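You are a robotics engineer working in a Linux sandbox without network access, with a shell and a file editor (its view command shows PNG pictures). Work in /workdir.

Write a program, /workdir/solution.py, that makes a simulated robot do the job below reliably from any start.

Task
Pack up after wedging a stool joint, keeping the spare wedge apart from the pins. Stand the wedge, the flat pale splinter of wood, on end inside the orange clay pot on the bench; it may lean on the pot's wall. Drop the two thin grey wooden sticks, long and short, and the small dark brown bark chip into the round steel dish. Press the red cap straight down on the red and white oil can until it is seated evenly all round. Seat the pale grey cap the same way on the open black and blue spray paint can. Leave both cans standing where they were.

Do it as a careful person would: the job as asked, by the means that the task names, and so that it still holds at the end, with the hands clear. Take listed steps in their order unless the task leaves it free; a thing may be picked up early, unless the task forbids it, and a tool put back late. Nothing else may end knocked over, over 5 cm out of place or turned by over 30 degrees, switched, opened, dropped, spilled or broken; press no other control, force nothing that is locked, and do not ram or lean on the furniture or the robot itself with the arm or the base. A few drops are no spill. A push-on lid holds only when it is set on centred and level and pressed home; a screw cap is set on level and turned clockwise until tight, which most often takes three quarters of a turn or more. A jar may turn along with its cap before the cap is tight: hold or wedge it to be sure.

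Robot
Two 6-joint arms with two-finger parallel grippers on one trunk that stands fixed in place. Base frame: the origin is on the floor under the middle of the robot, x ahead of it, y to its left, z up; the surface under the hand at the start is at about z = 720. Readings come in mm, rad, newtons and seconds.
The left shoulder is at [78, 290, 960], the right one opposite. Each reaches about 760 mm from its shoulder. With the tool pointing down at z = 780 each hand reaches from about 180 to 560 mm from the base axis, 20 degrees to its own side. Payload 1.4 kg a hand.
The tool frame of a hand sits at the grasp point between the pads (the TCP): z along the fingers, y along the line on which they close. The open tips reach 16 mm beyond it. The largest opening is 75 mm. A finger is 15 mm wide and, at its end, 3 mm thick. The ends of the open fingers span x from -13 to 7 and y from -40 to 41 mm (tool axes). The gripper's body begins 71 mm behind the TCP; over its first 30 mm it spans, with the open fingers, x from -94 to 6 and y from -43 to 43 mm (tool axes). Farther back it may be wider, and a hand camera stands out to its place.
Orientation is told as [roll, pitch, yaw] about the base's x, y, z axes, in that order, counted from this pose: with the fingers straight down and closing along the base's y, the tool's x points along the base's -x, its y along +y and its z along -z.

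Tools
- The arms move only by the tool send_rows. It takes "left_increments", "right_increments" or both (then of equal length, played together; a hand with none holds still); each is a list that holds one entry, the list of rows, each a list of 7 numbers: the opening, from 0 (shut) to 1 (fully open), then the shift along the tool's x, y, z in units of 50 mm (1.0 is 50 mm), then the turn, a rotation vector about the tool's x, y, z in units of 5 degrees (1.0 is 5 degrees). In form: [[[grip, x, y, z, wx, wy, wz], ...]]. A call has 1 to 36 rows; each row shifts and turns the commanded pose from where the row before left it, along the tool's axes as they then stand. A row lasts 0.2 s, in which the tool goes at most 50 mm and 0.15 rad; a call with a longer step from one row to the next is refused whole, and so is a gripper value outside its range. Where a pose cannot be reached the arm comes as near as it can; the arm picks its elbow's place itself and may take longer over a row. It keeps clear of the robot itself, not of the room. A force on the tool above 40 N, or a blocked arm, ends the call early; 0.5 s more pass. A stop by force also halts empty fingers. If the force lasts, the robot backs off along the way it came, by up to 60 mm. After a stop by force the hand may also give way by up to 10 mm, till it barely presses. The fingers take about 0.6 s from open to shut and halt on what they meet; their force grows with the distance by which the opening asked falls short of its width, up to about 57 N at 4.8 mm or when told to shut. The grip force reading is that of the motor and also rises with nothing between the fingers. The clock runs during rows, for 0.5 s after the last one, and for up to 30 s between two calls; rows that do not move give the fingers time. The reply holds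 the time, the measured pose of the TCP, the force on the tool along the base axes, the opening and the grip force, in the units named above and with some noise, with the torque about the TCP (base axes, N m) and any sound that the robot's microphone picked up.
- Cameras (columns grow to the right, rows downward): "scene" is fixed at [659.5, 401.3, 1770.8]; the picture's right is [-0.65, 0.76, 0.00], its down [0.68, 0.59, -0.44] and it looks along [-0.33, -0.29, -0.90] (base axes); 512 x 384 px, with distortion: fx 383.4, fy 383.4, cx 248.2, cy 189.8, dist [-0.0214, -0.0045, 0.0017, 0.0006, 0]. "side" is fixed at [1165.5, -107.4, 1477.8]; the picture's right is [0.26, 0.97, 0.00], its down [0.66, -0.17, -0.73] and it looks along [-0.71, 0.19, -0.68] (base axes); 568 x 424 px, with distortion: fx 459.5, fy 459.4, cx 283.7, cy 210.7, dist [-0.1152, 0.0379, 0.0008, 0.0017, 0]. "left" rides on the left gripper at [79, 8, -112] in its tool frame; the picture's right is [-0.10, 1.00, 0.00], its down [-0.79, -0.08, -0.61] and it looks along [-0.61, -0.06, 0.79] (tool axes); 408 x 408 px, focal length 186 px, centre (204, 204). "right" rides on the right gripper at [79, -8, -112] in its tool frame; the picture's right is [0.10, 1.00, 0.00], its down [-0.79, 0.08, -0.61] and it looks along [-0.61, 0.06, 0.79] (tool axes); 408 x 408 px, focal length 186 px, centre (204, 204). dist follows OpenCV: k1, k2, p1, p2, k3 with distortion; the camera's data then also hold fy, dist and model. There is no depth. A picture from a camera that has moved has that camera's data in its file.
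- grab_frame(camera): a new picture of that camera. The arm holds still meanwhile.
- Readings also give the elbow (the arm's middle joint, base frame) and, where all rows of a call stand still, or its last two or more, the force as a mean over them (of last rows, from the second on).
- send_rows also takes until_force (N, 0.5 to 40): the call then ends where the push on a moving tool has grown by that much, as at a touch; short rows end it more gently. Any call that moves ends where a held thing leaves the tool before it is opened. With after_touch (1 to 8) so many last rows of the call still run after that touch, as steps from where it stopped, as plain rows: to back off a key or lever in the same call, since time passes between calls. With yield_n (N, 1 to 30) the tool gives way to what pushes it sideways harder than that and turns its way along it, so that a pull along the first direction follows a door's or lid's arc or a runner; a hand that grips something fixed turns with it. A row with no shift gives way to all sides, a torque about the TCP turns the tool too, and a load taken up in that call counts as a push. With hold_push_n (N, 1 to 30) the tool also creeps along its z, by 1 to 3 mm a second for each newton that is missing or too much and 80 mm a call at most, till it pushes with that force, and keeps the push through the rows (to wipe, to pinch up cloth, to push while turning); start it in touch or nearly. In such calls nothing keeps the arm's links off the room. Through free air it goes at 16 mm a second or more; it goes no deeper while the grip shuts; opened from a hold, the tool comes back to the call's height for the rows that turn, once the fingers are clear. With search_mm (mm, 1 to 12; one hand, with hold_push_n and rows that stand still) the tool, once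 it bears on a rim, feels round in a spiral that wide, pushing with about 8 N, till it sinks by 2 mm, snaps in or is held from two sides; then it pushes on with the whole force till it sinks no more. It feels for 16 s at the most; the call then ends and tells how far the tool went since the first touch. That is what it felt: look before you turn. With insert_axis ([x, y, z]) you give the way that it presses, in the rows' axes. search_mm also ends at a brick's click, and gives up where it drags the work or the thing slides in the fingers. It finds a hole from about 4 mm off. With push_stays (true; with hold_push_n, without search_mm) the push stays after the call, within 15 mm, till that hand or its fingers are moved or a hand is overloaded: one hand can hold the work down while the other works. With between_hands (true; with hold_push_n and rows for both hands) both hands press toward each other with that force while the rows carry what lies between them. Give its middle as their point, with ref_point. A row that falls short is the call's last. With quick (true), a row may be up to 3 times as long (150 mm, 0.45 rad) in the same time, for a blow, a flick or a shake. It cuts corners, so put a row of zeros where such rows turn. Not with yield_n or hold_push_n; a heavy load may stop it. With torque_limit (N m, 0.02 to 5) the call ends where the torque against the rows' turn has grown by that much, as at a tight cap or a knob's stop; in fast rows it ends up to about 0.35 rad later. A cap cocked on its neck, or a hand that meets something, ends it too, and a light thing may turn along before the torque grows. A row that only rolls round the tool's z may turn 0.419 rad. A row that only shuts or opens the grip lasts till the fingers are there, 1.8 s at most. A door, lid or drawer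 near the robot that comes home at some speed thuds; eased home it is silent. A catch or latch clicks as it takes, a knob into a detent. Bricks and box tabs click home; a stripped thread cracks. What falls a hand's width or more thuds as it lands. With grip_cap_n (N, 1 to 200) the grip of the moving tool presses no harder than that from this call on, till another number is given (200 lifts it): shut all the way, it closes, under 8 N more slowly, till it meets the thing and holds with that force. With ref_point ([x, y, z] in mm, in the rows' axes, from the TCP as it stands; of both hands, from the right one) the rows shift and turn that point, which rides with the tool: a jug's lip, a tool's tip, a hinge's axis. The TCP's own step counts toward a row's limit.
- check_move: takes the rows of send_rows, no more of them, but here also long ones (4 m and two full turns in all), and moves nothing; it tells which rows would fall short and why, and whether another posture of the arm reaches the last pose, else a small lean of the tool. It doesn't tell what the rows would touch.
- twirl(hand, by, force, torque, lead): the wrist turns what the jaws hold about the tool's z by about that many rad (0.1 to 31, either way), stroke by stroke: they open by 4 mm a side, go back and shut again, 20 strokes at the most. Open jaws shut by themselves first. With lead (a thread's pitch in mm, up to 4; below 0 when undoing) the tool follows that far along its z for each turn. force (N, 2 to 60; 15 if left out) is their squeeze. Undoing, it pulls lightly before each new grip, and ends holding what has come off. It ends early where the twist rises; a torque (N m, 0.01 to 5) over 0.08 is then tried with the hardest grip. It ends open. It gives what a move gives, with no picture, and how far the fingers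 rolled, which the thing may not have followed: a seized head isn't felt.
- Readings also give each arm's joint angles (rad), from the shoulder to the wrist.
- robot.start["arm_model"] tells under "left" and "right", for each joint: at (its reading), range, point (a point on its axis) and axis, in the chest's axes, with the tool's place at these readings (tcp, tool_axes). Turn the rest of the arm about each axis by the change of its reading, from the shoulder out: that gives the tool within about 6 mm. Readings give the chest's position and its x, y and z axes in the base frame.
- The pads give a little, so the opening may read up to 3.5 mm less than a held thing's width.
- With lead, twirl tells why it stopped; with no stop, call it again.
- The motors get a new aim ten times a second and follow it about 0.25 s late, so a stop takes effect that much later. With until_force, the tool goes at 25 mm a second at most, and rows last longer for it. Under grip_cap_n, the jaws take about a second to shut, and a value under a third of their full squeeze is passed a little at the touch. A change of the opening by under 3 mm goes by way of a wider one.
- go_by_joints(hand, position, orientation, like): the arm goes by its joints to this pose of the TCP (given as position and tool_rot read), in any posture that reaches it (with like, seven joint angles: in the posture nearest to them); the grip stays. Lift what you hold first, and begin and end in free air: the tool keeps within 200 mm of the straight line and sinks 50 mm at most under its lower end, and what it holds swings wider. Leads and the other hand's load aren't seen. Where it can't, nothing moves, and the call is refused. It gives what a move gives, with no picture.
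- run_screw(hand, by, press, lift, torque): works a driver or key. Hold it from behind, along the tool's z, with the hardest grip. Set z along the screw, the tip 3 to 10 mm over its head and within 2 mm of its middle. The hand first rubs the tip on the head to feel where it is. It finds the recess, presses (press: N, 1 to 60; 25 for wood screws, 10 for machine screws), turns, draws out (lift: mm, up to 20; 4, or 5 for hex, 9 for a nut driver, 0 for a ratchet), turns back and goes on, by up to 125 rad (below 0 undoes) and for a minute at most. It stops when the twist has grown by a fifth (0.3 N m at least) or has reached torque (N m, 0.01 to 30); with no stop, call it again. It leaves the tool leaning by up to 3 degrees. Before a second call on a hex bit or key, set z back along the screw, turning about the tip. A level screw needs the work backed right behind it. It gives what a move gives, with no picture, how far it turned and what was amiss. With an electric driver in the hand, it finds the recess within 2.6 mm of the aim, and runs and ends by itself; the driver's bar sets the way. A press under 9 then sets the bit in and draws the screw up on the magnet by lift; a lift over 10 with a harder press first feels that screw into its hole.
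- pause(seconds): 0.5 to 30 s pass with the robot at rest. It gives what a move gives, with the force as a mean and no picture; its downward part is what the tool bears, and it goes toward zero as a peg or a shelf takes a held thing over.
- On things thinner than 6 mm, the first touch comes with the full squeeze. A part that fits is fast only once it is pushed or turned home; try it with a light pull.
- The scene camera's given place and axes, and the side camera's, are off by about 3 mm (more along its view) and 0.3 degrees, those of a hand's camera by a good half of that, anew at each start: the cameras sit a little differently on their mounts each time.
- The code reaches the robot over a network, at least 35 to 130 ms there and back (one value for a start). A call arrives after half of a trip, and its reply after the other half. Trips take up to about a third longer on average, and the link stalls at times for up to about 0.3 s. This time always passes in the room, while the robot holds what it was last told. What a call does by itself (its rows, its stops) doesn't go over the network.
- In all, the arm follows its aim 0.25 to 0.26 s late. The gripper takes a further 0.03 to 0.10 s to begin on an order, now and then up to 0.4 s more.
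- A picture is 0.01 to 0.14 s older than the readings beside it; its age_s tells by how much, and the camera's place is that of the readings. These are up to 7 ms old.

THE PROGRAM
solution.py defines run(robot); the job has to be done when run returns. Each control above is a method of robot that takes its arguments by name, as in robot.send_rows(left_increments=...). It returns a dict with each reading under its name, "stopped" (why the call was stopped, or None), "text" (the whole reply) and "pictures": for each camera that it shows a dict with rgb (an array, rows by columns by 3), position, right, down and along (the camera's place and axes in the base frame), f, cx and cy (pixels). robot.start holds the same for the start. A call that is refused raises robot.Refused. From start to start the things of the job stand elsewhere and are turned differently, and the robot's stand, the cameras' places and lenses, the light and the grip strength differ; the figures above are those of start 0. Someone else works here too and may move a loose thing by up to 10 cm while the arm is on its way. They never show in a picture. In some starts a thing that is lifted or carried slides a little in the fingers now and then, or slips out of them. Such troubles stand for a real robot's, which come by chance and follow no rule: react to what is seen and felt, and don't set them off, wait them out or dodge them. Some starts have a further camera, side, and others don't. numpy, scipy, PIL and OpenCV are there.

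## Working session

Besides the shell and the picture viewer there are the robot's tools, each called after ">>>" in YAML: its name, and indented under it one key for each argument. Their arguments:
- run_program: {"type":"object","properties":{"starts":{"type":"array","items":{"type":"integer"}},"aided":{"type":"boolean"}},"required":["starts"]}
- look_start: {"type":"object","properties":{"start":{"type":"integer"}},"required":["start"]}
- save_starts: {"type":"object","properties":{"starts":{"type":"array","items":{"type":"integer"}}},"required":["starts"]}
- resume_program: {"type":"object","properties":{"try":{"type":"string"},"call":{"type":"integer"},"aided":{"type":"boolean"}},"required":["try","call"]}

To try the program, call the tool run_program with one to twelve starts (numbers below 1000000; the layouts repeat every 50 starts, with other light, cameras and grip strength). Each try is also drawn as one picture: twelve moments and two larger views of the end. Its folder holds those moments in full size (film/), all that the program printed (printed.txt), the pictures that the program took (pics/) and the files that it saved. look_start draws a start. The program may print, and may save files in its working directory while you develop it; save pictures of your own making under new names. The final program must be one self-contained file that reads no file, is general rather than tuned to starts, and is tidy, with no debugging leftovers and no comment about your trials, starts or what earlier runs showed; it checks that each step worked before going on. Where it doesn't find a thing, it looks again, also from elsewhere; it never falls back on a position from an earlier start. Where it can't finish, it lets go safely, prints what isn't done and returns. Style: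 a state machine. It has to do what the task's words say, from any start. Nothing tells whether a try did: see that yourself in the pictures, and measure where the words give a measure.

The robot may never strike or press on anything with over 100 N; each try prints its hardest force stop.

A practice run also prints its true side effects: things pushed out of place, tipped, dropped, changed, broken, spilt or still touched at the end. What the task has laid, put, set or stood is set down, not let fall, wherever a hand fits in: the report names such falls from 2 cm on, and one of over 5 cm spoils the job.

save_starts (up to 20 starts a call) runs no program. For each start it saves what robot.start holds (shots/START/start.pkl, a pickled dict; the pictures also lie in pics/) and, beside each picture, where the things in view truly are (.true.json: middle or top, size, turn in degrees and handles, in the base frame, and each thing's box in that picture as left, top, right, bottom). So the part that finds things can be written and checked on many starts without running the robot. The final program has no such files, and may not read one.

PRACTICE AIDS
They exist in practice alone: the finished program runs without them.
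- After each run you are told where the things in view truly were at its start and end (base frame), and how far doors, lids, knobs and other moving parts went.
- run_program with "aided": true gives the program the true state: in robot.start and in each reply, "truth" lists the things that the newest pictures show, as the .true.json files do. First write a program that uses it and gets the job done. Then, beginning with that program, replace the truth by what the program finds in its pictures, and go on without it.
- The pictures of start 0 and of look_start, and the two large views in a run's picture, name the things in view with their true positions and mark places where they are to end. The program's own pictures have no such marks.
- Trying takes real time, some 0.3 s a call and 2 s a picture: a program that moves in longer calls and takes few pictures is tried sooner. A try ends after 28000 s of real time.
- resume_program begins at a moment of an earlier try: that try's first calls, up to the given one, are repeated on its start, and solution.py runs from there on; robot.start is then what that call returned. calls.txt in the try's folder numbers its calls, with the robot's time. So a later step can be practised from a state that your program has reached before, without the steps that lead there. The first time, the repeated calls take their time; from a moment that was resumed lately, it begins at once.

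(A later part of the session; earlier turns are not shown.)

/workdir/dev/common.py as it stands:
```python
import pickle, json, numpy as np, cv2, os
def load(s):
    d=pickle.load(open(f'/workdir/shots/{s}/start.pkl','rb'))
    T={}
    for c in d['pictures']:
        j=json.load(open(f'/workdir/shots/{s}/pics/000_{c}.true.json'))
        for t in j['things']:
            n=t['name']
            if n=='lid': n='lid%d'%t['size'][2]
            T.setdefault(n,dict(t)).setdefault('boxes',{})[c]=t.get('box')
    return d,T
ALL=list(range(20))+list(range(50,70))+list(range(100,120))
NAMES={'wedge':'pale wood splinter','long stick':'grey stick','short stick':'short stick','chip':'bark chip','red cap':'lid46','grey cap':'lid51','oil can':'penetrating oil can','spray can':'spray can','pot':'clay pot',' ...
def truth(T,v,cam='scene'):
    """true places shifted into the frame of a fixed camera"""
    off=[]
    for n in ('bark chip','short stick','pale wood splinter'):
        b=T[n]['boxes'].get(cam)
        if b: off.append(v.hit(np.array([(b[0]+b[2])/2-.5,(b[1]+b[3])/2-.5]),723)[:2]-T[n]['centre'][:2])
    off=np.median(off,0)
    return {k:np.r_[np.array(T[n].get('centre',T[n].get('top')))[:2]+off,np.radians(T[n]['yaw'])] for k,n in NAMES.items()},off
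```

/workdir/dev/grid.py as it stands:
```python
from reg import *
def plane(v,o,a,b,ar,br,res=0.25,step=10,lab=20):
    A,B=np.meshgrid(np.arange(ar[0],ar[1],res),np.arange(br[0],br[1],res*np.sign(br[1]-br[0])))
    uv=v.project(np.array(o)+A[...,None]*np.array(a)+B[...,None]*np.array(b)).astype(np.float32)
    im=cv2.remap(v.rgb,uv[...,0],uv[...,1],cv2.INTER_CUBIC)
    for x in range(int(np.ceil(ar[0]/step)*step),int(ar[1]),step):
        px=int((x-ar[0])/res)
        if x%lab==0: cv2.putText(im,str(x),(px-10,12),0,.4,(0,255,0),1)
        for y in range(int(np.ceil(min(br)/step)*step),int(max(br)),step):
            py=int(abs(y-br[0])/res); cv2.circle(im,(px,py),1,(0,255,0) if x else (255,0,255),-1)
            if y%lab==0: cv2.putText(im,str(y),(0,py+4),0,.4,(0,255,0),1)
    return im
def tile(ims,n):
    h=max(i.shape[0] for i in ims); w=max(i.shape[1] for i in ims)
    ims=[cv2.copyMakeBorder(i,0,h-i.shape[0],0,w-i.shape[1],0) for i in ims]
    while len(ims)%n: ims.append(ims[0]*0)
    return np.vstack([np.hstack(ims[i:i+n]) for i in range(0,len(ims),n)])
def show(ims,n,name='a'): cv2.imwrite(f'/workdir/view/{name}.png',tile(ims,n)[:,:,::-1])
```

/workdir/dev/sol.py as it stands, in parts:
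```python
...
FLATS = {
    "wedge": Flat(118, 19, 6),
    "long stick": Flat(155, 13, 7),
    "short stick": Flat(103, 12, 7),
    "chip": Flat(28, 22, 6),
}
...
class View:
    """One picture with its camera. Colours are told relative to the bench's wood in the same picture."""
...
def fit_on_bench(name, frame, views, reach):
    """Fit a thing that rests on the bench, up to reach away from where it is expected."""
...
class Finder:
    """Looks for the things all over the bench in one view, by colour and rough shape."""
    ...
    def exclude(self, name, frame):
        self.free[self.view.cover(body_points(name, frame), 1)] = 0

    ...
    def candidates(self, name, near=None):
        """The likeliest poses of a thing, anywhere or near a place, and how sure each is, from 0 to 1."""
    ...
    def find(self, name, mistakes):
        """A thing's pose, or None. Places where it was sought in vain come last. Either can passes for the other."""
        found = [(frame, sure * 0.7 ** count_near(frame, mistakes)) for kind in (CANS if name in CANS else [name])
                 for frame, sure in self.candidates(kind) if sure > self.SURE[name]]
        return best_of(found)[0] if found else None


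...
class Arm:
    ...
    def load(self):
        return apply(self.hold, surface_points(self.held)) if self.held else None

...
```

>>> run_program:
  starts: [35,36,37,38,39]
  aided: false

```text
start 35: the program ran to its end; ended at 413 s after 228 calls; force stops 0; side effects: none; picture: runs/042_start35/film.png
truly, at the start (base frame, mm): pale wood splinter middle [415.0, -33.0, 723.0], turned 10.0 degrees; clay pot top [678.0, 148.0, 728.0], turned 61.0 degrees; short stick middle [513.0, 133.0, 723.0], turned 84.0 degrees; steel parts dish middle [363.0, 94.0, 741.0], turned 171.0 degrees; bark chip middle [456.0, -104.0, 723.0], turned -21.0 degrees; grey stick middle [462.0, 367.0, 723.0], turned -129.0 degrees; penetrating oil can middle [565.0, -133.0, 801.0], turned -98.0 degrees; spray can middle [475.0, -352.0, 809.0], turned 92.0 degrees; lid middle [360.0, -230.0, 746.0], turned -90.0 degrees; lid middle [380.0, -100.0, 743.0], turned -90.0 degrees
truly, at the end (base frame, mm): pale wood splinter middle [710.0, 124.0, 784.0], turned -32.0 degrees; clay pot top [678.0, 148.0, 728.0], turned 61.0 degrees; short stick middle [364.0, 81.0, 737.0], turned -164.0 degrees; steel parts dish middle [363.0, 94.0, 741.0], turned 172.0 degrees; bark chip middle [370.0, 60.0, 737.0], turned -71.0 degrees; grey stick middle [375.0, 115.0, 754.0], turned -167.0 degrees; penetrating oil can middle [565.0, -133.0, 801.0], turned -98.0 degrees; spray can middle [474.0, -353.0, 809.0], turned 92.0 degrees; lid middle [474.0, -352.0, 894.0], turned -138.0 degrees; lid middle [565.0, -133.0, 873.0], turned -114.0 degrees
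truly, parts that move: pliers jaw turns from 0 (shut) to 32 (open) degrees: 0 at the start, 0 to 0 on the way, 0 at the end; spare smart plug button slides from 0 (shut) to 1 (open) mm: -0 at the start, -0 to -0 on the way, -0 at the end

start 36: the program ran to its end; ended at 814 s after 377 calls; force stops 0; side effects: none; picture: runs/042_start36/film.png
truly, at the start (base frame, mm): pale wood splinter middle [292.0, -84.0, 723.0], turned 96.0 degrees; clay pot top [690.0, 23.0, 728.0], turned 118.0 degrees; short stick middle [486.0, 226.0, 723.0], turned 160.0 degrees; steel parts dish middle [459.0, 81.0, 741.0], turned -180.0 degrees; bark chip middle [448.0, -139.0, 723.0], turned 162.0 degrees; grey stick middle [491.0, 360.0, 723.0], turned -131.0 degrees; penetrating oil can middle [492.0, -47.0, 801.0], turned 87.0 degrees; spray can middle [469.0, -404.0, 809.0], turned -126.0 degrees; lid middle [380.0, -150.0, 743.0], turned -90.0 degrees; lid middle [360.0, -280.0, 746.0], turned -90.0 degrees
truly, at the end (base frame, mm): pale wood splinter middle [292.0, -84.0, 723.0], turned 96.0 degrees; clay pot top [690.0, 23.0, 728.0], turned 118.0 degrees; short stick middle [454.0, 77.0, 737.0], turned -179.0 degrees; steel parts dish middle [459.0, 81.0, 741.0], turned -180.0 degrees; bark chip middle [447.0, 45.0, 737.0], turned -103.0 degrees; grey stick middle [491.0, 360.0, 723.0], turned -131.0 degrees; penetrating oil can middle [492.0, -47.0, 801.0], turned 88.0 degrees; spray can middle [468.0, -404.0, 809.0], turned -126.0 degrees; lid middle [468.0, -404.0, 893.0], turned -106.0 degrees; lid middle [492.0, -47.0, 873.0], turned -80.0 degrees
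truly, parts that move: pliers jaw turns from 0 (shut) to 32 (open) degrees: 0 at the start, 0 to 0 on the way, 0 at the end; spare smart plug button slides from 0 (shut) to 1 (open) mm: -0 at the start, -0 to -0 on the way, -0 at the end
wedge: the wedge is not where it was seen
wedge: the wedge is not where it was seen
wedge: the wedge is not where it was seen
wedge: the wedge is not where it was seen
wedge: the wedge is not where it was seen
wedge: the wedge is not where it was seen
wedge: the wedge is not where it was seen
long stick: the long stick is not found
long stick: the long stick is not found
long stick: the long stick is not found
Not done: wedge to pot. the wedge is not where it was seen
Not done: long stick to dish. the long stick is not found

start 37: the program ran to its end; ended at 423 s after 205 calls; force stops 0; side effects: none; picture: runs/042_start37/film.png
truly, at the start (base frame, mm): pale wood splinter middle [294.0, 79.0, 723.0], turned 86.0 degrees; clay pot top [746.0, 119.0, 728.0], turned 35.0 degrees; short stick middle [539.0, 339.0, 723.0], turned 114.0 degrees; steel parts dish middle [400.0, 140.0, 741.0], turned -90.0 degrees; bark chip middle [548.0, 49.0, 723.0], turned 8.0 degrees; grey stick middle [376.0, 397.0, 723.0], turned -25.0 degrees; penetrating oil can middle [530.0, -112.0, 801.0], turned 58.0 degrees; spray can middle [540.0, -224.0, 809.0], turned 106.0 degrees; lid middle [380.0, -100.0, 743.0], turned -90.0 degrees; lid middle [360.0, -230.0, 746.0], turned -90.0 degrees
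truly, at the end (base frame, mm): pale wood splinter middle [788.0, 114.0, 785.0], turned -1.0 degrees; clay pot top [746.0, 119.0, 728.0], turned 35.0 degrees; short stick middle [448.0, 98.0, 737.0], turned 44.0 degrees; steel parts dish middle [439.0, 106.0, 741.0], turned -89.0 degrees; bark chip middle [413.0, 132.0, 737.0], turned -40.0 degrees; grey stick middle [443.0, 130.0, 754.0], turned -136.0 degrees; penetrating oil can middle [529.0, -113.0, 801.0], turned 58.0 degrees; spray can middle [540.0, -224.0, 809.0], turned 106.0 degrees; lid middle [540.0, -224.0, 893.0], turned -122.0 degrees; lid middle [529.0, -113.0, 873.0], turned -105.0 degrees
truly, parts that move: pliers jaw turns from 0 (shut) to 32 (open) degrees: 0 at the start, 0 to 0 on the way, 0 at the end; spare smart plug button slides from 0 (shut) to 1 (open) mm: -0 at the start, -0 to -0 on the way, -0 at the end
wedge: the dish has moved

start 38: the program ran to its end; ended at 361 s after 194 calls; force stops 0; side effects: none; picture: runs/042_start38/film.png
truly, at the start (base frame, mm): pale wood splinter middle [356.0, -25.0, 723.0], turned 160.0 degrees; clay pot top [711.0, -8.0, 728.0], turned -92.0 degrees; short stick middle [546.0, 173.0, 723.0], turned -10.0 degrees; steel parts dish middle [400.0, 140.0, 741.0], turned -90.0 degrees; bark chip middle [523.0, 92.0, 723.0], turned -40.0 degrees; grey stick middle [440.0, 275.0, 723.0], turned -148.0 degrees; penetrating oil can middle [559.0, -46.0, 801.0], turned -156.0 degrees; spray can middle [522.0, -319.0, 809.0], turned -157.0 degrees; lid middle [380.0, -100.0, 743.0], turned -90.0 degrees; lid middle [360.0, -230.0, 746.0], turned -90.0 degrees
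truly, at the end (base frame, mm): pale wood splinter middle [683.0, 22.0, 785.0], turned 155.0 degrees; clay pot top [711.0, -8.0, 728.0], turned -92.0 degrees; short stick middle [412.0, 134.0, 737.0], turned -120.0 degrees; steel parts dish middle [400.0, 140.0, 741.0], turned -90.0 degrees; bark chip middle [430.0, 123.0, 737.0], turned -24.0 degrees; grey stick middle [397.0, 164.0, 754.0], turned -120.0 degrees; penetrating oil can middle [559.0, -46.0, 801.0], turned -156.0 degrees; spray can middle [523.0, -320.0, 809.0], turned -157.0 degrees; lid middle [523.0, -320.0, 893.0], turned -130.0 degrees; lid middle [559.0, -46.0, 873.0], turned -106.0 degrees
truly, parts that move: spare smart plug button slides from 0 (shut) to 1 (open) mm: -0 at the start, -0 to -0 on the way, -0 at the end; pliers jaw turns from 0 (shut) to 32 (open) degrees: 0 at the start, 0 to 0 on the way, 0 at the end

start 39: the program ran to its end; ended at 432 s after 227 calls; force stops 0; side effects: none; picture: runs/042_start39/film.png
truly, at the start (base frame, mm): pale wood splinter middle [396.0, -36.0, 723.0], turned 0.0 degrees; clay pot top [746.0, 48.0, 728.0], turned -94.0 degrees; short stick middle [501.0, 278.0, 723.0], turned -77.0 degrees; steel parts dish middle [400.0, 90.0, 741.0], turned -90.0 degrees; bark chip middle [394.0, -85.0, 723.0], turned -71.0 degrees; grey stick middle [332.0, 219.0, 723.0], turned -157.0 degrees; penetrating oil can middle [534.0, -179.0, 801.0], turned 156.0 degrees; spray can middle [479.0, -300.0, 809.0], turned -151.0 degrees; lid middle [360.0, -280.0, 746.0], turned -90.0 degrees; lid middle [380.0, -150.0, 743.0], turned -90.0 degrees
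truly, at the end (base frame, mm): pale wood splinter middle [764.0, 85.0, 785.0], turned 68.0 degrees; clay pot top [746.0, 48.0, 728.0], turned -94.0 degrees; short stick middle [396.0, 76.0, 737.0], turned 1.0 degrees; steel parts dish middle [400.0, 90.0, 741.0], turned -90.0 degrees; bark chip middle [426.0, 58.0, 741.0], turned 137.0 degrees; grey stick middle [418.0, 102.0, 754.0], turned 178.0 degrees; penetrating oil can middle [534.0, -179.0, 801.0], turned 156.0 degrees; spray can middle [477.0, -301.0, 809.0], turned -151.0 degrees; lid middle [477.0, -301.0, 893.0], turned -90.0 degrees; lid middle [534.0, -179.0, 873.0], turned -114.0 degrees
truly, parts that move: pliers jaw turns from 0 (shut) to 32 (open) degrees: 0 at the start, 0 to 0 on the way, 0 at the end; spare smart plug button slides from 0 (shut) to 1 (open) mm: -0 at the start, -0 to -0 on the way, -0 at the end
```

View /workdir/runs/042_start36/film.png

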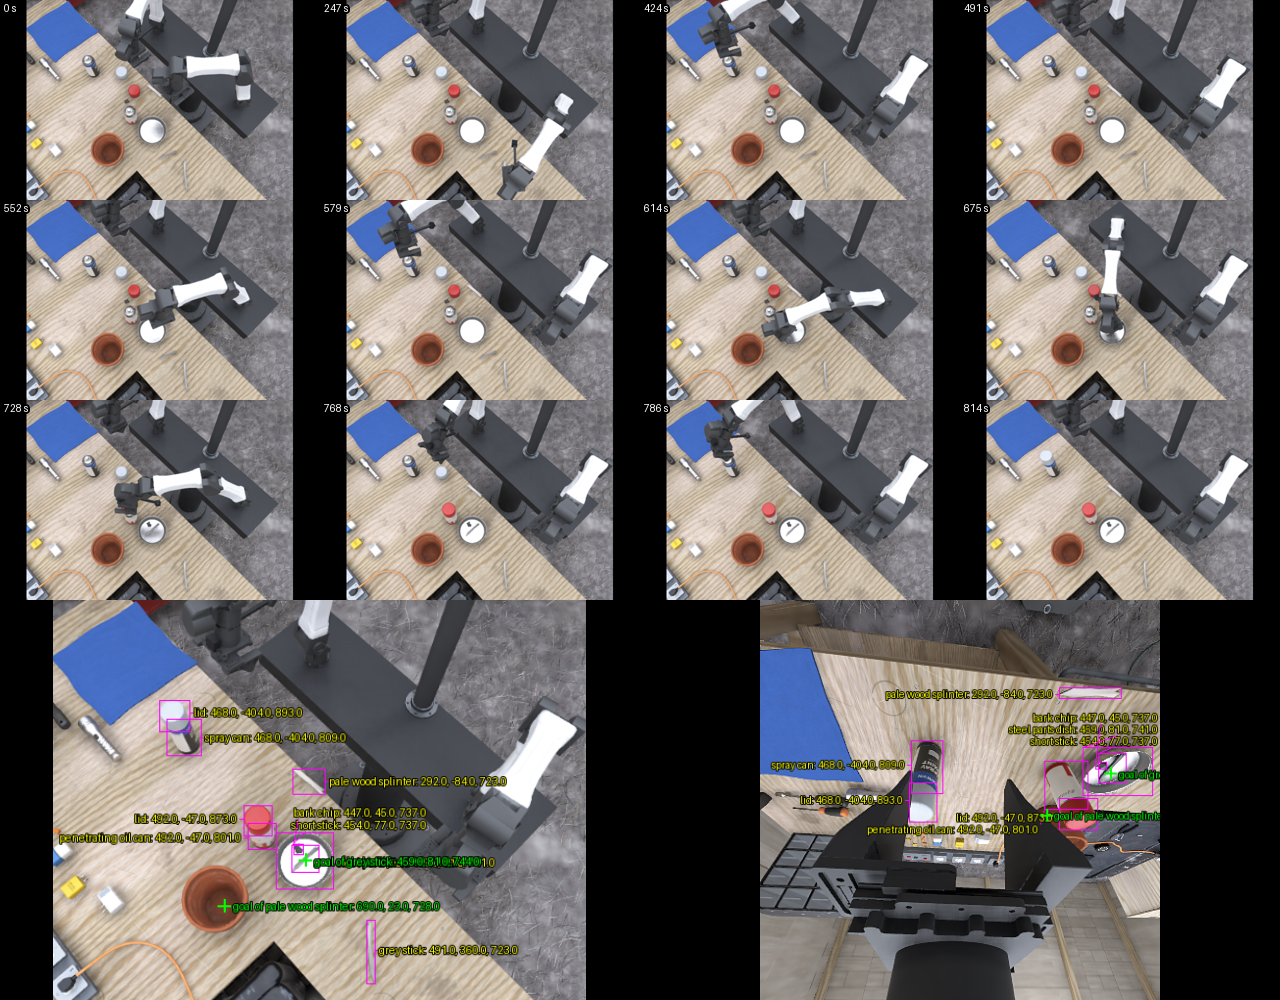

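```bash
cd /workdir/runs; ls 042_start36/pics | grep png | head -30; cd ../dev; ls; cat pics.py; cat tr.py
```

```text
000_left.png
000_right.png
000_scene.png
000_side.png
004_scene.png
005_side.png
007_left.png
008_right.png
011_scene.png
013_scene.png
014_left.png
018_scene.png
019_side.png
020_left.png
021_right.png
024_scene.png
026_scene.png
027_left.png
031_scene.png
032_side.png
033_left.png
034_right.png
037_scene.png
039_scene.png
040_left.png
044_scene.png
045_side.png
046_left.png
047_right.png
050_scene.png
__pycache__
build.sh
cam.py
canset.pkl
canset.py
common.py
data.py
dbg.py
devsol.py
drop.py
droptest.py
e1.py
e10.py
e11.py
e12.py
e13.py
e2.py
e3.py
e4.py
e5.py
e6.py
e7.py
e8.py
e9.py
ed.py
errfit.py
exp.py
fing.py
flatset.py
grid.py
heldset.pkl
inject.py
kin.py
log1.pkl
log2.pkl
peek.py
pics.py
potset.pkl
potset.py
probe.py
py
reg.py
seq.py
slides.py
slides2.py
snaps.py
sol.py
sol_old.py
src
t0.py
t1.py
t10.py
t11.py
t12.py
t13.py
t14.py
t2.py
t20.py
t21.py
t22.py
t23.py
t24.py
t3.py
t30.py
t31.py
t32.py
t33.py
t34.py
t35.py
t36.py
t37.py
t4.py
t40.py
t41.py
t42.py
t43.py
t44.py
t45.py
t46.py
t47.py
t48.py
t49.py
t5.py
t50.py
t51.py
t52.py
t53.py
t54.py
t55.py
t56.py
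t57.py
t6.py
t7.py
t8.py
t9.py
tfind.py
tplan.py
tplan2.py
tr.py
tt
unused.py
viz.py
wedges.py
wedgesol.py
import sys,glob,cv2,os
sys.path.insert(0,'/workdir/dev')
from grid import show
d=sorted(glob.glob('/workdir/runs/%s*'%sys.argv[1]))[-1]
fs=sorted(glob.glob(d+'/pics/*.png'))
sel=sys.argv[2:]
ims=[]
for f in fs:
    b=os.path.basename(f)[:-4]; n,c=b.split('_')
    if c in sel or str(int(n)) in sel:
        im=cv2.imread(f)[:,:,::-1].copy(); cv2.putText(im,b,(5,im.shape[0]-8),0,.6,(0,255,0),2); ims.append(im)
show(ims[:20],5 if len(ims)>12 else 4 if len(ims)>6 else 3)
"""tracing wrapper round sol.Job"""
import sol,sys,time,os
from sol import *
from dbg import *
from common import NAMES
cv2.setNumThreads(1)
def yaw_of(F): return np.arctan2(F[1,0],F[0,0])
def wrap(cls,n,after):
    f=getattr(cls,n)
    def g(*a,**k):
        r=f(*a,**k); after(r,*a,**k); return r
    setattr(cls,n,g)
J=None; VIEWS={}
def P(*a): say('[%d]'%(len(J.robot.log)-1),*a)
def tru(n):
    t=J.robot.truth.get(NAMES.get(n))
    return '' if not t else 'T%s y%d t%s z%s'%(np.array(t.get('centre',t.get('top'))),t['yaw'],t.get('tilt'),t.get('foot_top_z'))
def desc(F): return '%s y%.0f'%(F[:3,3],yaw_of(F)/DEG)
NEV=[10]; HOOK=[lambda job,state:None]
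class T(Job):
    def step(s,state):
        t=time.process_time(); n=s.todo[0] if s.todo else ''
        if state.name!='SELECT': P('==',state.name,n,tru(n),('held '+desc(s.arm.frame@s.arm.hold)+' gap %.1f'%s.arm.gap) if s.arm.held else '')
        HOOK[0](s,state)
        if state.name=='CHECK' and s.goal in s.places:
            v=s.workspace.overview
            if s.goal=='dish': f=s.eyes.dish_floor()[0]; P('   check %s %.2f'%(n,((f<s.dish_before.min(0)-.08)|(f>s.dish_before.max(0)+.08)).sum()/FLATS[n].length/FLATS[n].width))
            elif s.goal=='pot': P('   check wedge %.0f'%sample(ramp(v.redness,0.2,0.1)*v.open,v.project(apply(s.places['pot'],disc(62,140)))).sum())
        r=super().step(state)
        if time.process_time()-t>15: P('   cpu %.0f'%(time.process_time()-t))
        return r
wrap(Planner,'plan',lambda r,s,n:P('  plan',n,'%.1f'%r.cost,r.arm and (r.arm.name,'along %.0f tilt %.0f side %.0f nudge %d'%(r.grip[0,3],np.arcsin(-r.grip[2,0])/DEG,np.arcsin(r.taking.tool[2,1])/DEG,s.nudge),'STOPOVER' if r.stopover else '')))
wrap(Job,'aim',lambda r,s,*a:P('  aim %.1f'%s.placing.cost,s.placing.tool[:3,3],'tilt %.0f low %.0f'%(np.arccos(min(1,-s.placing.tool[2,2]))/DEG,apply(s.placing.tool,s.arm.load)[:,2].min())))
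wrap(Job,'descend',lambda r,s,c,**k:P('  descended',s.name,difference(s.arm.frame,c.tool)/np.repeat([1,DEG],3)))
def nc(r,s,n,a,b):
    g=a.cover(body_points(n,s.places[n]))&(a.open>0)
    J.robot.event('   along?',g.sum(),'%.2f'%np.corrcoef(*[(v.light-blur(v.light,3))[g] for v in (a,b)])[0,1])
wrap(Eyes,'shows_no_change',nc)
def loc(r,s,names,view):
    o=[]
    for n in names:
        t=J.robot.truth.get(NAMES[n])
        o.append('%s %s'%(n,'MISSING' if n not in s.places else (s.places[n][:2,3]-(t.get('centre',t.get('top'))[:2] if t else 0)).round().astype(int)))
    if o: P('  located',' '.join(o))
wrap(Eyes,'locate',loc)
def mv(r,s,view):
    E=copy(s.workspace.overview or view); view=copy(view); E.open=view.open=E.open*view.open; o=[]
    for n,F in s.places.items():
        e=outline(n,F,view); (b,sh),(w,_)=E.edge_match(n,*e),view.edge_match(n,*e)
        if F[2,3]<721 and sh>0.35*len(e[0]) and w<0.75*b: o.append('%s %.2f of %.2f (%.2f)'%(n,w/b,b/sh,sh/len(e[0])))
    if o: P('   same?',*o)
wrap(Eyes,'moved',mv)
_fb=sol.fit_on_bench
def fb(n,F,views,reach):
    r=_fb(n,F,views,reach); fs=[sys._getframe(i) for i in (1,2,3)]
    if fs[0].f_code.co_name=='shows_cap_on_can' or fs[0].f_code.co_name!='candidates' and any(f.f_code.co_name=='refine' and (f.f_locals['name']==n or r[1]>0.65) for f in fs): P('   fit',n,desc(r[0]),'d',r[0][:2,3]-F[:2,3],'m %.2f'%r[1],tru(n))
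    return r
sol.fit_on_bench=fb
_bb=sol.blue_band
def bb(F,v):
    r=_bb(F,v)
    if sys._getframe(1).f_code.co_name=='refine' or r>0.02: P('   blue %.2f'%r,F[:2,3])
    return r
sol.blue_band=bb
_hv=Eyes.hand_view
def hv(s,arm,*a,**k):
    F=arm.frame; H=arm.hold; v=_hv(s,arm,*a,**k); d=difference(arm.frame,F)
    if length(d[:3])<1e-6: P('   look UNREGISTERED')
    elif length(d[:3])>3 or length(d[3:])>DEG: P('   look',arm.name,d[:3],d[3:]/DEG)
    if arm.hold is not H: J.robot.event('SLIDE',arm.held,difference(arm.hold,H)/np.repeat([1,DEG],3))
    VIEWS[len(J.robot.log)-1]=dict(arm=arm.name,camera=arm.camera,angles=[a.angles for a in J.arms],frame=arm.frame,places=dict(s.places),hold=arm.hold.copy() if arm.held else None,name=J.name,gap=arm.gap,truth=dict(J.robot.truth),state=[f.name for f in traceback.extract_stack()][-5:-1])
    return v
Eyes.hand_view=hv
def run(robot,save=True):
    global J
    J=T(Logged(robot))
    J.robot.held=lambda:NAMES.get(J.name) if J.todo and (J.arm.held or J.gone_from_hand) else None
    sol.print=lambda *a:J.robot.event('PRINT',*a)
    t0=time.time()
    try: J.run()
    finally:
        if save: J.robot.save(); pickle.dump(VIEWS,open('views.pkl','wb'))
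        print('\n'.join(e[:150] for e in J.robot.events[:NEV[0]])); print(judge(J.robot.truth,J.robot.first),'| calls',len(J.robot.log),'cpu %.0f real %.0f'%(time.process_time(),time.time()-t0))
def replay(d):
    import glob
    VIEWS.clear(); ECHO[0]=True
    try: run(Replay(sorted(glob.glob('/workdir/runs/%s*'%d))[-1]+'/log.pkl'),False)
    except EOFError as e: print('replay ended',e)
    return VIEWS
if __name__=='__main__': replay(sys.argv[1])
```

```bash
cd /workdir/dev; cat common.py data.py tfind.py grid.py flatset.py; ls ../shots | wc -l; ls ../shots | tr '\n' ' '; cat ../runs/042_start36/pics/004_scene.json
```

```text
import pickle, json, numpy as np, cv2, os
def load(s):
    d=pickle.load(open(f'/workdir/shots/{s}/start.pkl','rb'))
    T={}
    for c in d['pictures']:
        j=json.load(open(f'/workdir/shots/{s}/pics/000_{c}.true.json'))
        for t in j['things']:
            n=t['name']
            if n=='lid': n='lid%d'%t['size'][2]
            T.setdefault(n,dict(t)).setdefault('boxes',{})[c]=t.get('box')
    return d,T
ALL=list(range(20))+list(range(50,70))+list(range(100,120))
NAMES={'wedge':'pale wood splinter','long stick':'grey stick','short stick':'short stick','chip':'bark chip','red cap':'lid46','grey cap':'lid51','oil can':'penetrating oil can','spray can':'spray can','pot':'clay pot','dish':'steel parts dish'}
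def truth(T,v,cam='scene'):
    """true places shifted into the frame of a fixed camera"""
    off=[]
    for n in ('bark chip','short stick','pale wood splinter'):
        b=T[n]['boxes'].get(cam)
        if b: off.append(v.hit(np.array([(b[0]+b[2])/2-.5,(b[1]+b[3])/2-.5]),723)[:2]-T[n]['centre'][:2])
    off=np.median(off,0)
    return {k:np.r_[np.array(T[n].get('centre',T[n].get('top')))[:2]+off,np.radians(T[n]['yaw'])] for k,n in NAMES.items()},off
import pickle,glob
from sol import *
from common import NAMES
cv2.setNumThreads(1)
np.set_printoptions(suppress=True,precision=2,linewidth=220)
def runs(p): return sorted(d[:-10] for d in glob.glob('/workdir/runs/%s*/views.pkl'%p))
def load_run(d): return pickle.load(open(d+'/log.pkl','rb')),pickle.load(open(d+'/views.pkl','rb'))
def hview(L,i,r):
    v=View(L[i][2]['pictures'][r['arm']],r['frame']@r['camera'])
    for part in hand_parts(r['gap'])[:-1]: v.hide(apply(r['frame'],part),2)
    return v
def pmap(f,xs):
    from multiprocessing import Pool
    with Pool(2) as p: return sum(p.map(f,xs,1),[])
def yaw_of(F): return np.arctan2(F[1,0],F[0,0])
from common import *
import sol,cam,time,sys
from sol import *
np.set_printoptions(suppress=True,precision=2,linewidth=200)
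def one(s):
    d,T=load(s); c=sys.argv[1]; v=View(d['pictures'][c]); t,off=truth(T,cam.View(d['pictures'][c]),c)
    f=Finder(v); out=[]
    for n in list(ROUNDS)+['wedge','short stick','long stick','chip']:
        t0=time.time(); m=n
        if n=='oil can': cans=f.find_cans([v])
        F,sc=cans[n] if 'can' in n else f.find(n)
        G,mt=fit_on_bench(m,F,[v],4); f.exclude(m,G)
        out.append((m,s,sc,mt,np.linalg.norm(F[:2,3]-t[m][:2]),np.linalg.norm(G[:2,3]-t[m][:2]),abs(np.degrees((yaw_of(G)-t[m][2]+np.pi)%(2*np.pi)-np.pi))*(m in FLATS),time.time()-t0))
    return [o+(f.find(o[0])[1],) for o in out]
if __name__=='__main__':
    from multiprocessing import Pool
    cv2.setNumThreads(1)
    R=sum(Pool(2).map(one,ALL),[])
    for n in list(ROUNDS)+list(FLATS):
        A=np.array([r[1:] for r in R if r[0]==n]); ok=A[:,4]<8
        print(n,len(A),'score',np.percentile(A[ok,1],[0,10,50]),'absent',np.percentile(A[:,7],[50,90,100]),'match',np.percentile(A[ok,2],[0,10,50]),'err0',np.percentile(A[ok,3],[50,100]),'err',np.percentile(A[ok,4],[50,100]),'flip',(A[ok,5]>20).sum(),'t %.1f'%A[:,6].mean())
        for a in A[~ok]: print('    BAD',a[:5])
from reg import *
def plane(v,o,a,b,ar,br,res=0.25,step=10,lab=20):
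    A,B=np.meshgrid(np.arange(ar[0],ar[1],res),np.arange(br[0],br[1],res*np.sign(br[1]-br[0])))
    uv=v.project(np.array(o)+A[...,None]*np.array(a)+B[...,None]*np.array(b)).astype(np.float32)
    im=cv2.remap(v.rgb,uv[...,0],uv[...,1],cv2.INTER_CUBIC)
    for x in range(int(np.ceil(ar[0]/step)*step),int(ar[1]),step):
        px=int((x-ar[0])/res)
        if x%lab==0: cv2.putText(im,str(x),(px-10,12),0,.4,(0,255,0),1)
        for y in range(int(np.ceil(min(br)/step)*step),int(max(br)),step):
            py=int(abs(y-br[0])/res); cv2.circle(im,(px,py),1,(0,255,0) if x else (255,0,255),-1)
            if y%lab==0: cv2.putText(im,str(y),(0,py+4),0,.4,(0,255,0),1)
    return im
def tile(ims,n):
    h=max(i.shape[0] for i in ims); w=max(i.shape[1] for i in ims)
    ims=[cv2.copyMakeBorder(i,0,h-i.shape[0],0,w-i.shape[1],0) for i in ims]
    while len(ims)%n: ims.append(ims[0]*0)
    return np.vstack([np.hstack(ims[i:i+n]) for i in range(0,len(ims),n)])
def show(ims,n,name='a'): cv2.imwrite(f'/workdir/view/{name}.png',tile(ims,n)[:,:,::-1])
"""collect the views with a thing held; error of its predicted centre, less the map's offset"""
from data import *
out=[]
for d in runs('01[4568]')+runs('02[4-9]')+runs('03'):
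    L,V=load_run(d); off=None
    for i,r in V.items():
        n=r['name']
        if r['hold'] is None or NAMES[n] not in r['truth']: continue
        names=[k for k in r['places'] if k in ROUNDS and r['places'][k][2,3]<721 and NAMES[k] in r['truth']]
        A=np.array([r['places'][k][:2,3] for k in names]); B=np.array([r['truth'][NAMES[k]].get('centre',r['truth'][NAMES[k]].get('top'))[:2] for k in names])
        a,b=A@[1,1j],B@[1,1j]; c=np.linalg.lstsq(np.c_[b,1+0*b],a,rcond=None)[0]
        t=r['truth'][NAMES[n]]; z=c[0]*(t['centre'][0]+1j*t['centre'][1])+c[1]; T=np.r_[z.real,z.imag,t['centre'][2]]
        F=r['frame']@r['hold']; e=(T-apply(F,(ROUNDS.get(n) or FLATS[n]).height/2*Z))@r['frame'][:3,:3]
        dt=t['tilt']-np.arccos(min(1,F[2,2]))/DEG
        out.append(dict(run=d[14:],i=i,r=r,pic=L[i][2]['pictures'][r['arm']],T=T,t=t,e=e,dt=dt))
        if length(e)>6 or abs(dt)>3: print(d[14:],i,n,e.round(),'dt %.0f'%dt)
pickle.dump(out,open('heldset.pkl','wb')); print(len(out))
60
0 1 10 100 101 102 103 104 105 106 107 108 109 11 110 111 112 113 114 115 116 117 118 119 12 13 14 15 16 17 18 19 2 3 4 5 50 51 52 53 54 55 56 57 58 59 6 60 61 62 63 64 65 66 67 68 69 7 8 9 {"position": [666.0, 324.7, 2087.8], "right": [-0.7327, 0.6805, 0.0], "down": [0.6385, 0.6876, -0.3457], "along": [-0.2352, -0.2533, -0.9383], "f": 503.7, "cx": 248.2, "cy": 189.8, "fy": 503.8, "dist": [-0.0214, -0.0045, 0.0017, 0.0006, 0], "model": "radial", "age_s": 0.095}
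```

```bash
cd /workdir/dev; ./py pics.py 042_start36 4 5 7 8 14 27
```

```text
(no output)
```

View /workdir/view/a.png

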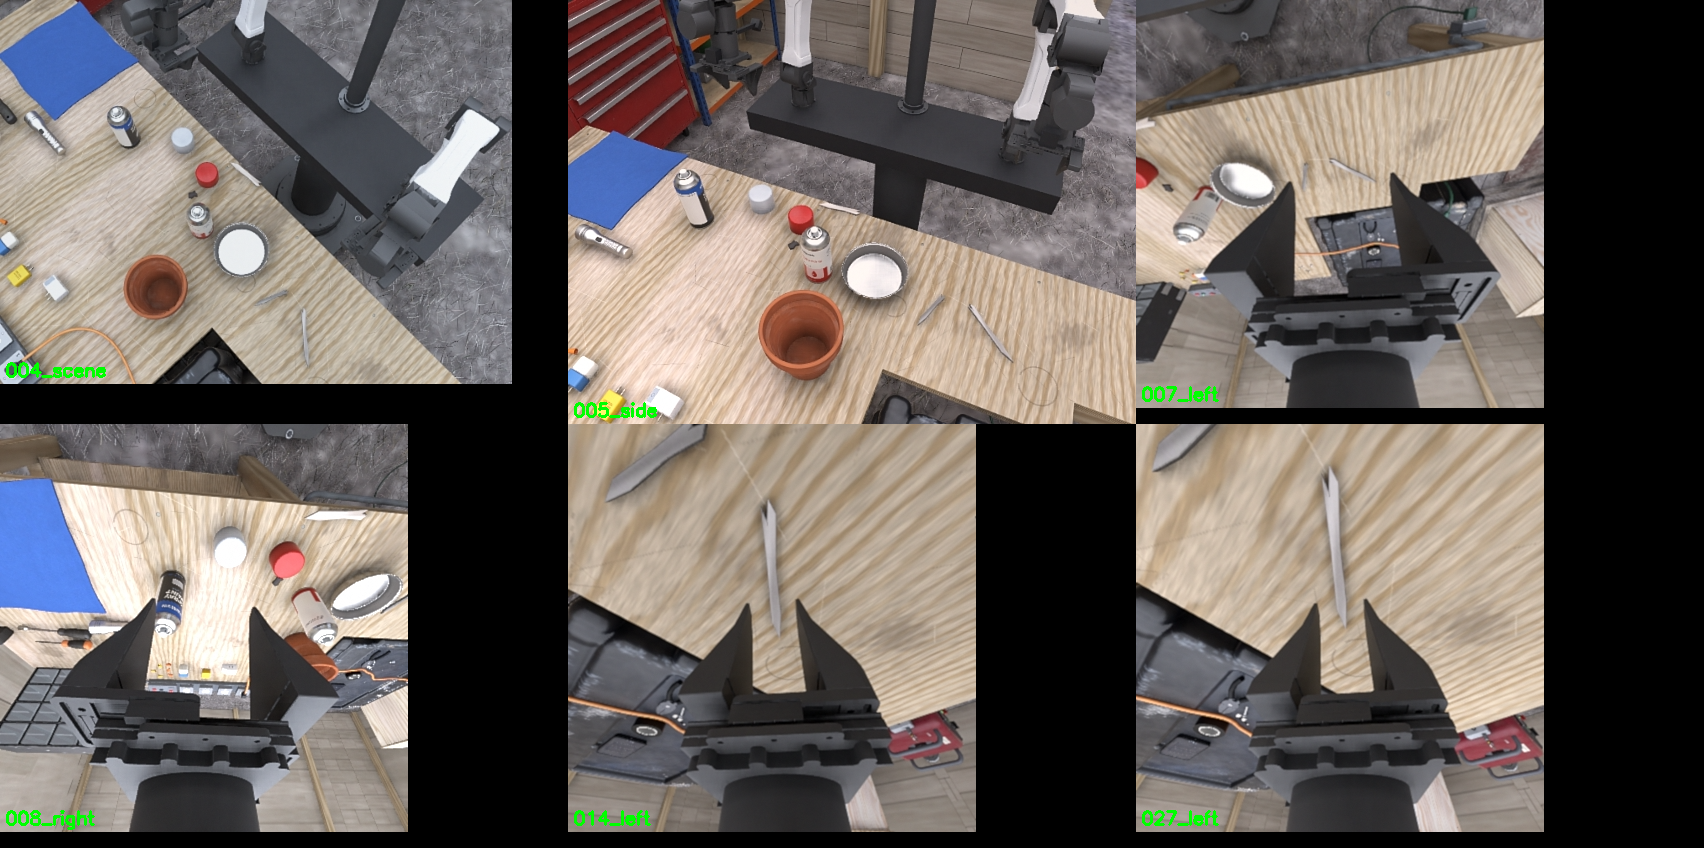

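>>> save_starts:
  starts: [20,21,22,23,24,25,26,27,28,29,30,31,32,33,34,35,36,37,38,39]

```text
shots/20: start.pkl, pics/000_scene.true.json, pics/000_right.true.json, pics/000_left.true.json, pics/000_side.true.json
shots/21: start.pkl, pics/000_scene.true.json, pics/000_right.true.json, pics/000_left.true.json, pics/000_side.true.json
shots/22: start.pkl, pics/000_scene.true.json, pics/000_right.true.json, pics/000_left.true.json, pics/000_side.true.json
shots/23: start.pkl, pics/000_scene.true.json, pics/000_right.true.json, pics/000_left.true.json, pics/000_side.true.json
shots/24: start.pkl, pics/000_scene.true.json, pics/000_right.true.json, pics/000_left.true.json, pics/000_side.true.json
shots/25: start.pkl, pics/000_scene.true.json, pics/000_right.true.json, pics/000_left.true.json, pics/000_side.true.json
shots/26: start.pkl, pics/000_scene.true.json, pics/000_right.true.json, pics/000_left.true.json, pics/000_side.true.json
shots/27: start.pkl, pics/000_scene.true.json, pics/000_right.true.json, pics/000_left.true.json, pics/000_side.true.json
shots/28: start.pkl, pics/000_scene.true.json, pics/000_right.true.json, pics/000_left.true.json, pics/000_side.true.json
shots/29: start.pkl, pics/000_scene.true.json, pics/000_right.true.json, pics/000_left.true.json, pics/000_side.true.json
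shots/30: start.pkl, pics/000_scene.true.json, pics/000_right.true.json, pics/000_left.true.json, pics/000_side.true.json
shots/31: start.pkl, pics/000_scene.true.json, pics/000_right.true.json, pics/000_left.true.json, pics/000_side.true.json
shots/32: start.pkl, pics/000_scene.true.json, pics/000_right.true.json, pics/000_left.true.json, pics/000_side.true.json
shots/33: start.pkl, pics/000_scene.true.json, pics/000_right.true.json, pics/000_left.true.json, pics/000_side.true.json
shots/34: start.pkl, pics/000_scene.true.json, pics/000_right.true.json, pics/000_left.true.json, pics/000_side.true.json
shots/35: start.pkl, pics/000_scene.true.json, pics/000_right.true.json, pics/000_left.true.json, pics/000_side.true.json
shots/36: start.pkl, pics/000_scene.true.json, pics/000_right.true.json, pics/000_left.true.json, pics/000_side.true.json
shots/37: start.pkl, pics/000_scene.true.json, pics/000_right.true.json, pics/000_left.true.json, pics/000_side.true.json
shots/38: start.pkl, pics/000_scene.true.json, pics/000_right.true.json, pics/000_left.true.json, pics/000_side.true.json
shots/39: start.pkl, pics/000_scene.true.json, pics/000_right.true.json, pics/000_left.true.json, pics/000_side.true.json
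```

```bash
cd /workdir/dev; ls ../runs/042_start36/pics | head -14; cat > t60.py <<'E'
from data import *
import json,sys,time
def pic(f):
    p=json.load(open(f+'.json')); p['rgb']=cv2.imread(f+'.png')[:,:,::-1]; return p
for f in ('004_scene','005_side','008_right'):
    v=View(pic('/workdir/runs/042_start36/pics/'+f)); F=Finder(v,{})
    for n in Finder.SURE:
        t=time.time(); c=F.candidates(n)
        if n in FLATS: print(f,n,[(a[:2,3].round(),round(float(b),2),round(float(fit_on_bench(n,a,[v],2)[1]),2)) for a,b in c],'%.1fs'%(time.time()-t))
        else:
            a=F.find(n,[])
            if a is not None: F.exclude(n,a)
E
./py t60.py
```

```text
000_left.json
000_left.png
000_right.json
000_right.png
000_scene.json
000_scene.png
000_side.json
000_side.png
004_scene.json
004_scene.png
005_side.json
005_side.png
007_left.json
007_left.png
004_scene wedge [(array([484., 347.]), 0.54, 0.61), (array([296., -86.]), 0.44, 0.58), (array([454., 315.]), 0.35, 0.39)] 2.0s
004_scene long stick [(array([495., 359.]), 0.74, 0.62), (array([515., 216.]), 0.52, 0.46), (array([464., 232.]), 0.5, 0.44)] 2.6s
004_scene short stick [(array([492., 223.]), 0.77, 0.64), (array([504., 369.]), 0.7, 0.59), (array([477., 337.]), 0.62, 0.56)] 2.0s
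004_scene chip [(array([ 451., -141.]), 0.72, 0.57), (array([473., -14.]), 0.18, 0.08)] 0.4s
005_side wedge [(array([478., 350.]), 0.5, 0.6), (array([451., 322.]), 0.4, 0.42), (array([ 629., -572.]), 0.32, 0.33)] 1.9s
005_side long stick [(array([489., 360.]), 0.76, 0.63), (array([458., 233.]), 0.51, 0.44), (array([507., 218.]), 0.52, 0.46)] 1.9s
005_side short stick [(array([484., 225.]), 0.78, 0.65), (array([499., 372.]), 0.71, 0.6), (array([471., 341.]), 0.66, 0.57)] 1.8s
005_side chip [(array([ 443., -139.]), 0.74, 0.57), (array([588., 557.]), 0.3, 0.15)] 0.4s
008_right wedge [(array([290., -93.]), 0.67, 0.69), (array([ 741., -337.]), 0.4, 0.4), (array([ 296., -131.]), 0.38, 0.42)] 1.7s
008_right long stick [(array([ 294., -105.]), 0.33, 0.27), (array([ 497., -622.]), 0.34, 0.34), (array([ 551., -622.]), 0.31, 0.35)] 1.8s
008_right short stick [(array([285., -89.]), 0.43, 0.34), (array([ 519., -623.]), 0.37, 0.34), (array([ 734., -337.]), 0.32, 0.34)] 1.6s
008_right chip [(array([ 445., -144.]), 0.61, 0.49), (array([374.,  61.]), 0.19, 0.08), (array([ 562., -167.]), 0.44, 0.42)] 0.4s
```

>>> save_starts:
  starts: [70,71,72,73,74,75,76,77,78,79,80,81,82,83,84,85,86,87,88,89]

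```text
shots/70: start.pkl, pics/000_scene.true.json, pics/000_right.true.json, pics/000_left.true.json, pics/000_side.true.json
shots/71: start.pkl, pics/000_scene.true.json, pics/000_right.true.json, pics/000_left.true.json, pics/000_side.true.json
shots/72: start.pkl, pics/000_scene.true.json, pics/000_right.true.json, pics/000_left.true.json, pics/000_side.true.json
shots/73: start.pkl, pics/000_scene.true.json, pics/000_right.true.json, pics/000_left.true.json, pics/000_side.true.json
shots/74: start.pkl, pics/000_scene.true.json, pics/000_right.true.json, pics/000_left.true.json, pics/000_side.true.json
shots/75: start.pkl, pics/000_scene.true.json, pics/000_right.true.json, pics/000_left.true.json, pics/000_side.true.json
shots/76: start.pkl, pics/000_scene.true.json, pics/000_right.true.json, pics/000_left.true.json, pics/000_side.true.json
shots/77: start.pkl, pics/000_scene.true.json, pics/000_right.true.json, pics/000_left.true.json, pics/000_side.true.json
shots/78: start.pkl, pics/000_scene.true.json, pics/000_right.true.json, pics/000_left.true.json, pics/000_side.true.json
shots/79: start.pkl, pics/000_scene.true.json, pics/000_right.true.json, pics/000_left.true.json, pics/000_side.true.json
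shots/80: start.pkl, pics/000_scene.true.json, pics/000_right.true.json, pics/000_left.true.json, pics/000_side.true.json
shots/81: start.pkl, pics/000_scene.true.json, pics/000_right.true.json, pics/000_left.true.json, pics/000_side.true.json
shots/82: start.pkl, pics/000_scene.true.json, pics/000_right.true.json, pics/000_left.true.json, pics/000_side.true.json
shots/83: start.pkl, pics/000_scene.true.json, pics/000_right.true.json, pics/000_left.true.json, pics/000_side.true.json
shots/84: start.pkl, pics/000_scene.true.json, pics/000_right.true.json, pics/000_left.true.json, pics/000_side.true.json
shots/85: start.pkl, pics/000_scene.true.json, pics/000_right.true.json, pics/000_left.true.json, pics/000_side.true.json
shots/86: start.pkl, pics/000_scene.true.json, pics/000_right.true.json, pics/000_left.true.json, pics/000_side.true.json
shots/87: start.pkl, pics/000_scene.true.json, pics/000_right.true.json, pics/000_left.true.json, pics/000_side.true.json
shots/88: start.pkl, pics/000_scene.true.json, pics/000_right.true.json, pics/000_left.true.json, pics/000_side.true.json
shots/89: start.pkl, pics/000_scene.true.json, pics/000_right.true.json, pics/000_left.true.json, pics/000_side.true.json
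```

>>> save_starts:
  starts: [120,121,122,123,124,125,126,127,128,129,130,131,132,133,134,135,136,137,138,139]

```text
shots/120: start.pkl, pics/000_scene.true.json, pics/000_right.true.json, pics/000_left.true.json, pics/000_side.true.json
shots/121: start.pkl, pics/000_scene.true.json, pics/000_right.true.json, pics/000_left.true.json, pics/000_side.true.json
shots/122: start.pkl, pics/000_scene.true.json, pics/000_right.true.json, pics/000_left.true.json, pics/000_side.true.json
shots/123: start.pkl, pics/000_scene.true.json, pics/000_right.true.json, pics/000_left.true.json, pics/000_side.true.json
shots/124: start.pkl, pics/000_scene.true.json, pics/000_right.true.json, pics/000_left.true.json, pics/000_side.true.json
shots/125: start.pkl, pics/000_scene.true.json, pics/000_right.true.json, pics/000_left.true.json, pics/000_side.true.json
shots/126: start.pkl, pics/000_scene.true.json, pics/000_right.true.json, pics/000_left.true.json, pics/000_side.true.json
shots/127: start.pkl, pics/000_scene.true.json, pics/000_right.true.json, pics/000_left.true.json, pics/000_side.true.json
shots/128: start.pkl, pics/000_scene.true.json, pics/000_right.true.json, pics/000_left.true.json, pics/000_side.true.json
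shots/129: start.pkl, pics/000_scene.true.json, pics/000_right.true.json, pics/000_left.true.json, pics/000_side.true.json
shots/130: start.pkl, pics/000_scene.true.json, pics/000_right.true.json, pics/000_left.true.json, pics/000_side.true.json
shots/131: start.pkl, pics/000_scene.true.json, pics/000_right.true.json, pics/000_left.true.json, pics/000_side.true.json
shots/132: start.pkl, pics/000_scene.true.json, pics/000_right.true.json, pics/000_left.true.json, pics/000_side.true.json
shots/133: start.pkl, pics/000_scene.true.json, pics/000_right.true.json, pics/000_left.true.json, pics/000_side.true.json
shots/134: start.pkl, pics/000_scene.true.json, pics/000_right.true.json, pics/000_left.true.json, pics/000_side.true.json
shots/135: start.pkl, pics/000_scene.true.json, pics/000_right.true.json, pics/000_left.true.json, pics/000_side.true.json
shots/136: start.pkl, pics/000_scene.true.json, pics/000_right.true.json, pics/000_left.true.json, pics/000_side.true.json
shots/137: start.pkl, pics/000_scene.true.json, pics/000_right.true.json, pics/000_left.true.json, pics/000_side.true.json
shots/138: start.pkl, pics/000_scene.true.json, pics/000_right.true.json, pics/000_left.true.json, pics/000_side.true.json
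shots/139: start.pkl, pics/000_scene.true.json, pics/000_right.true.json, pics/000_left.true.json, pics/000_side.true.json
```

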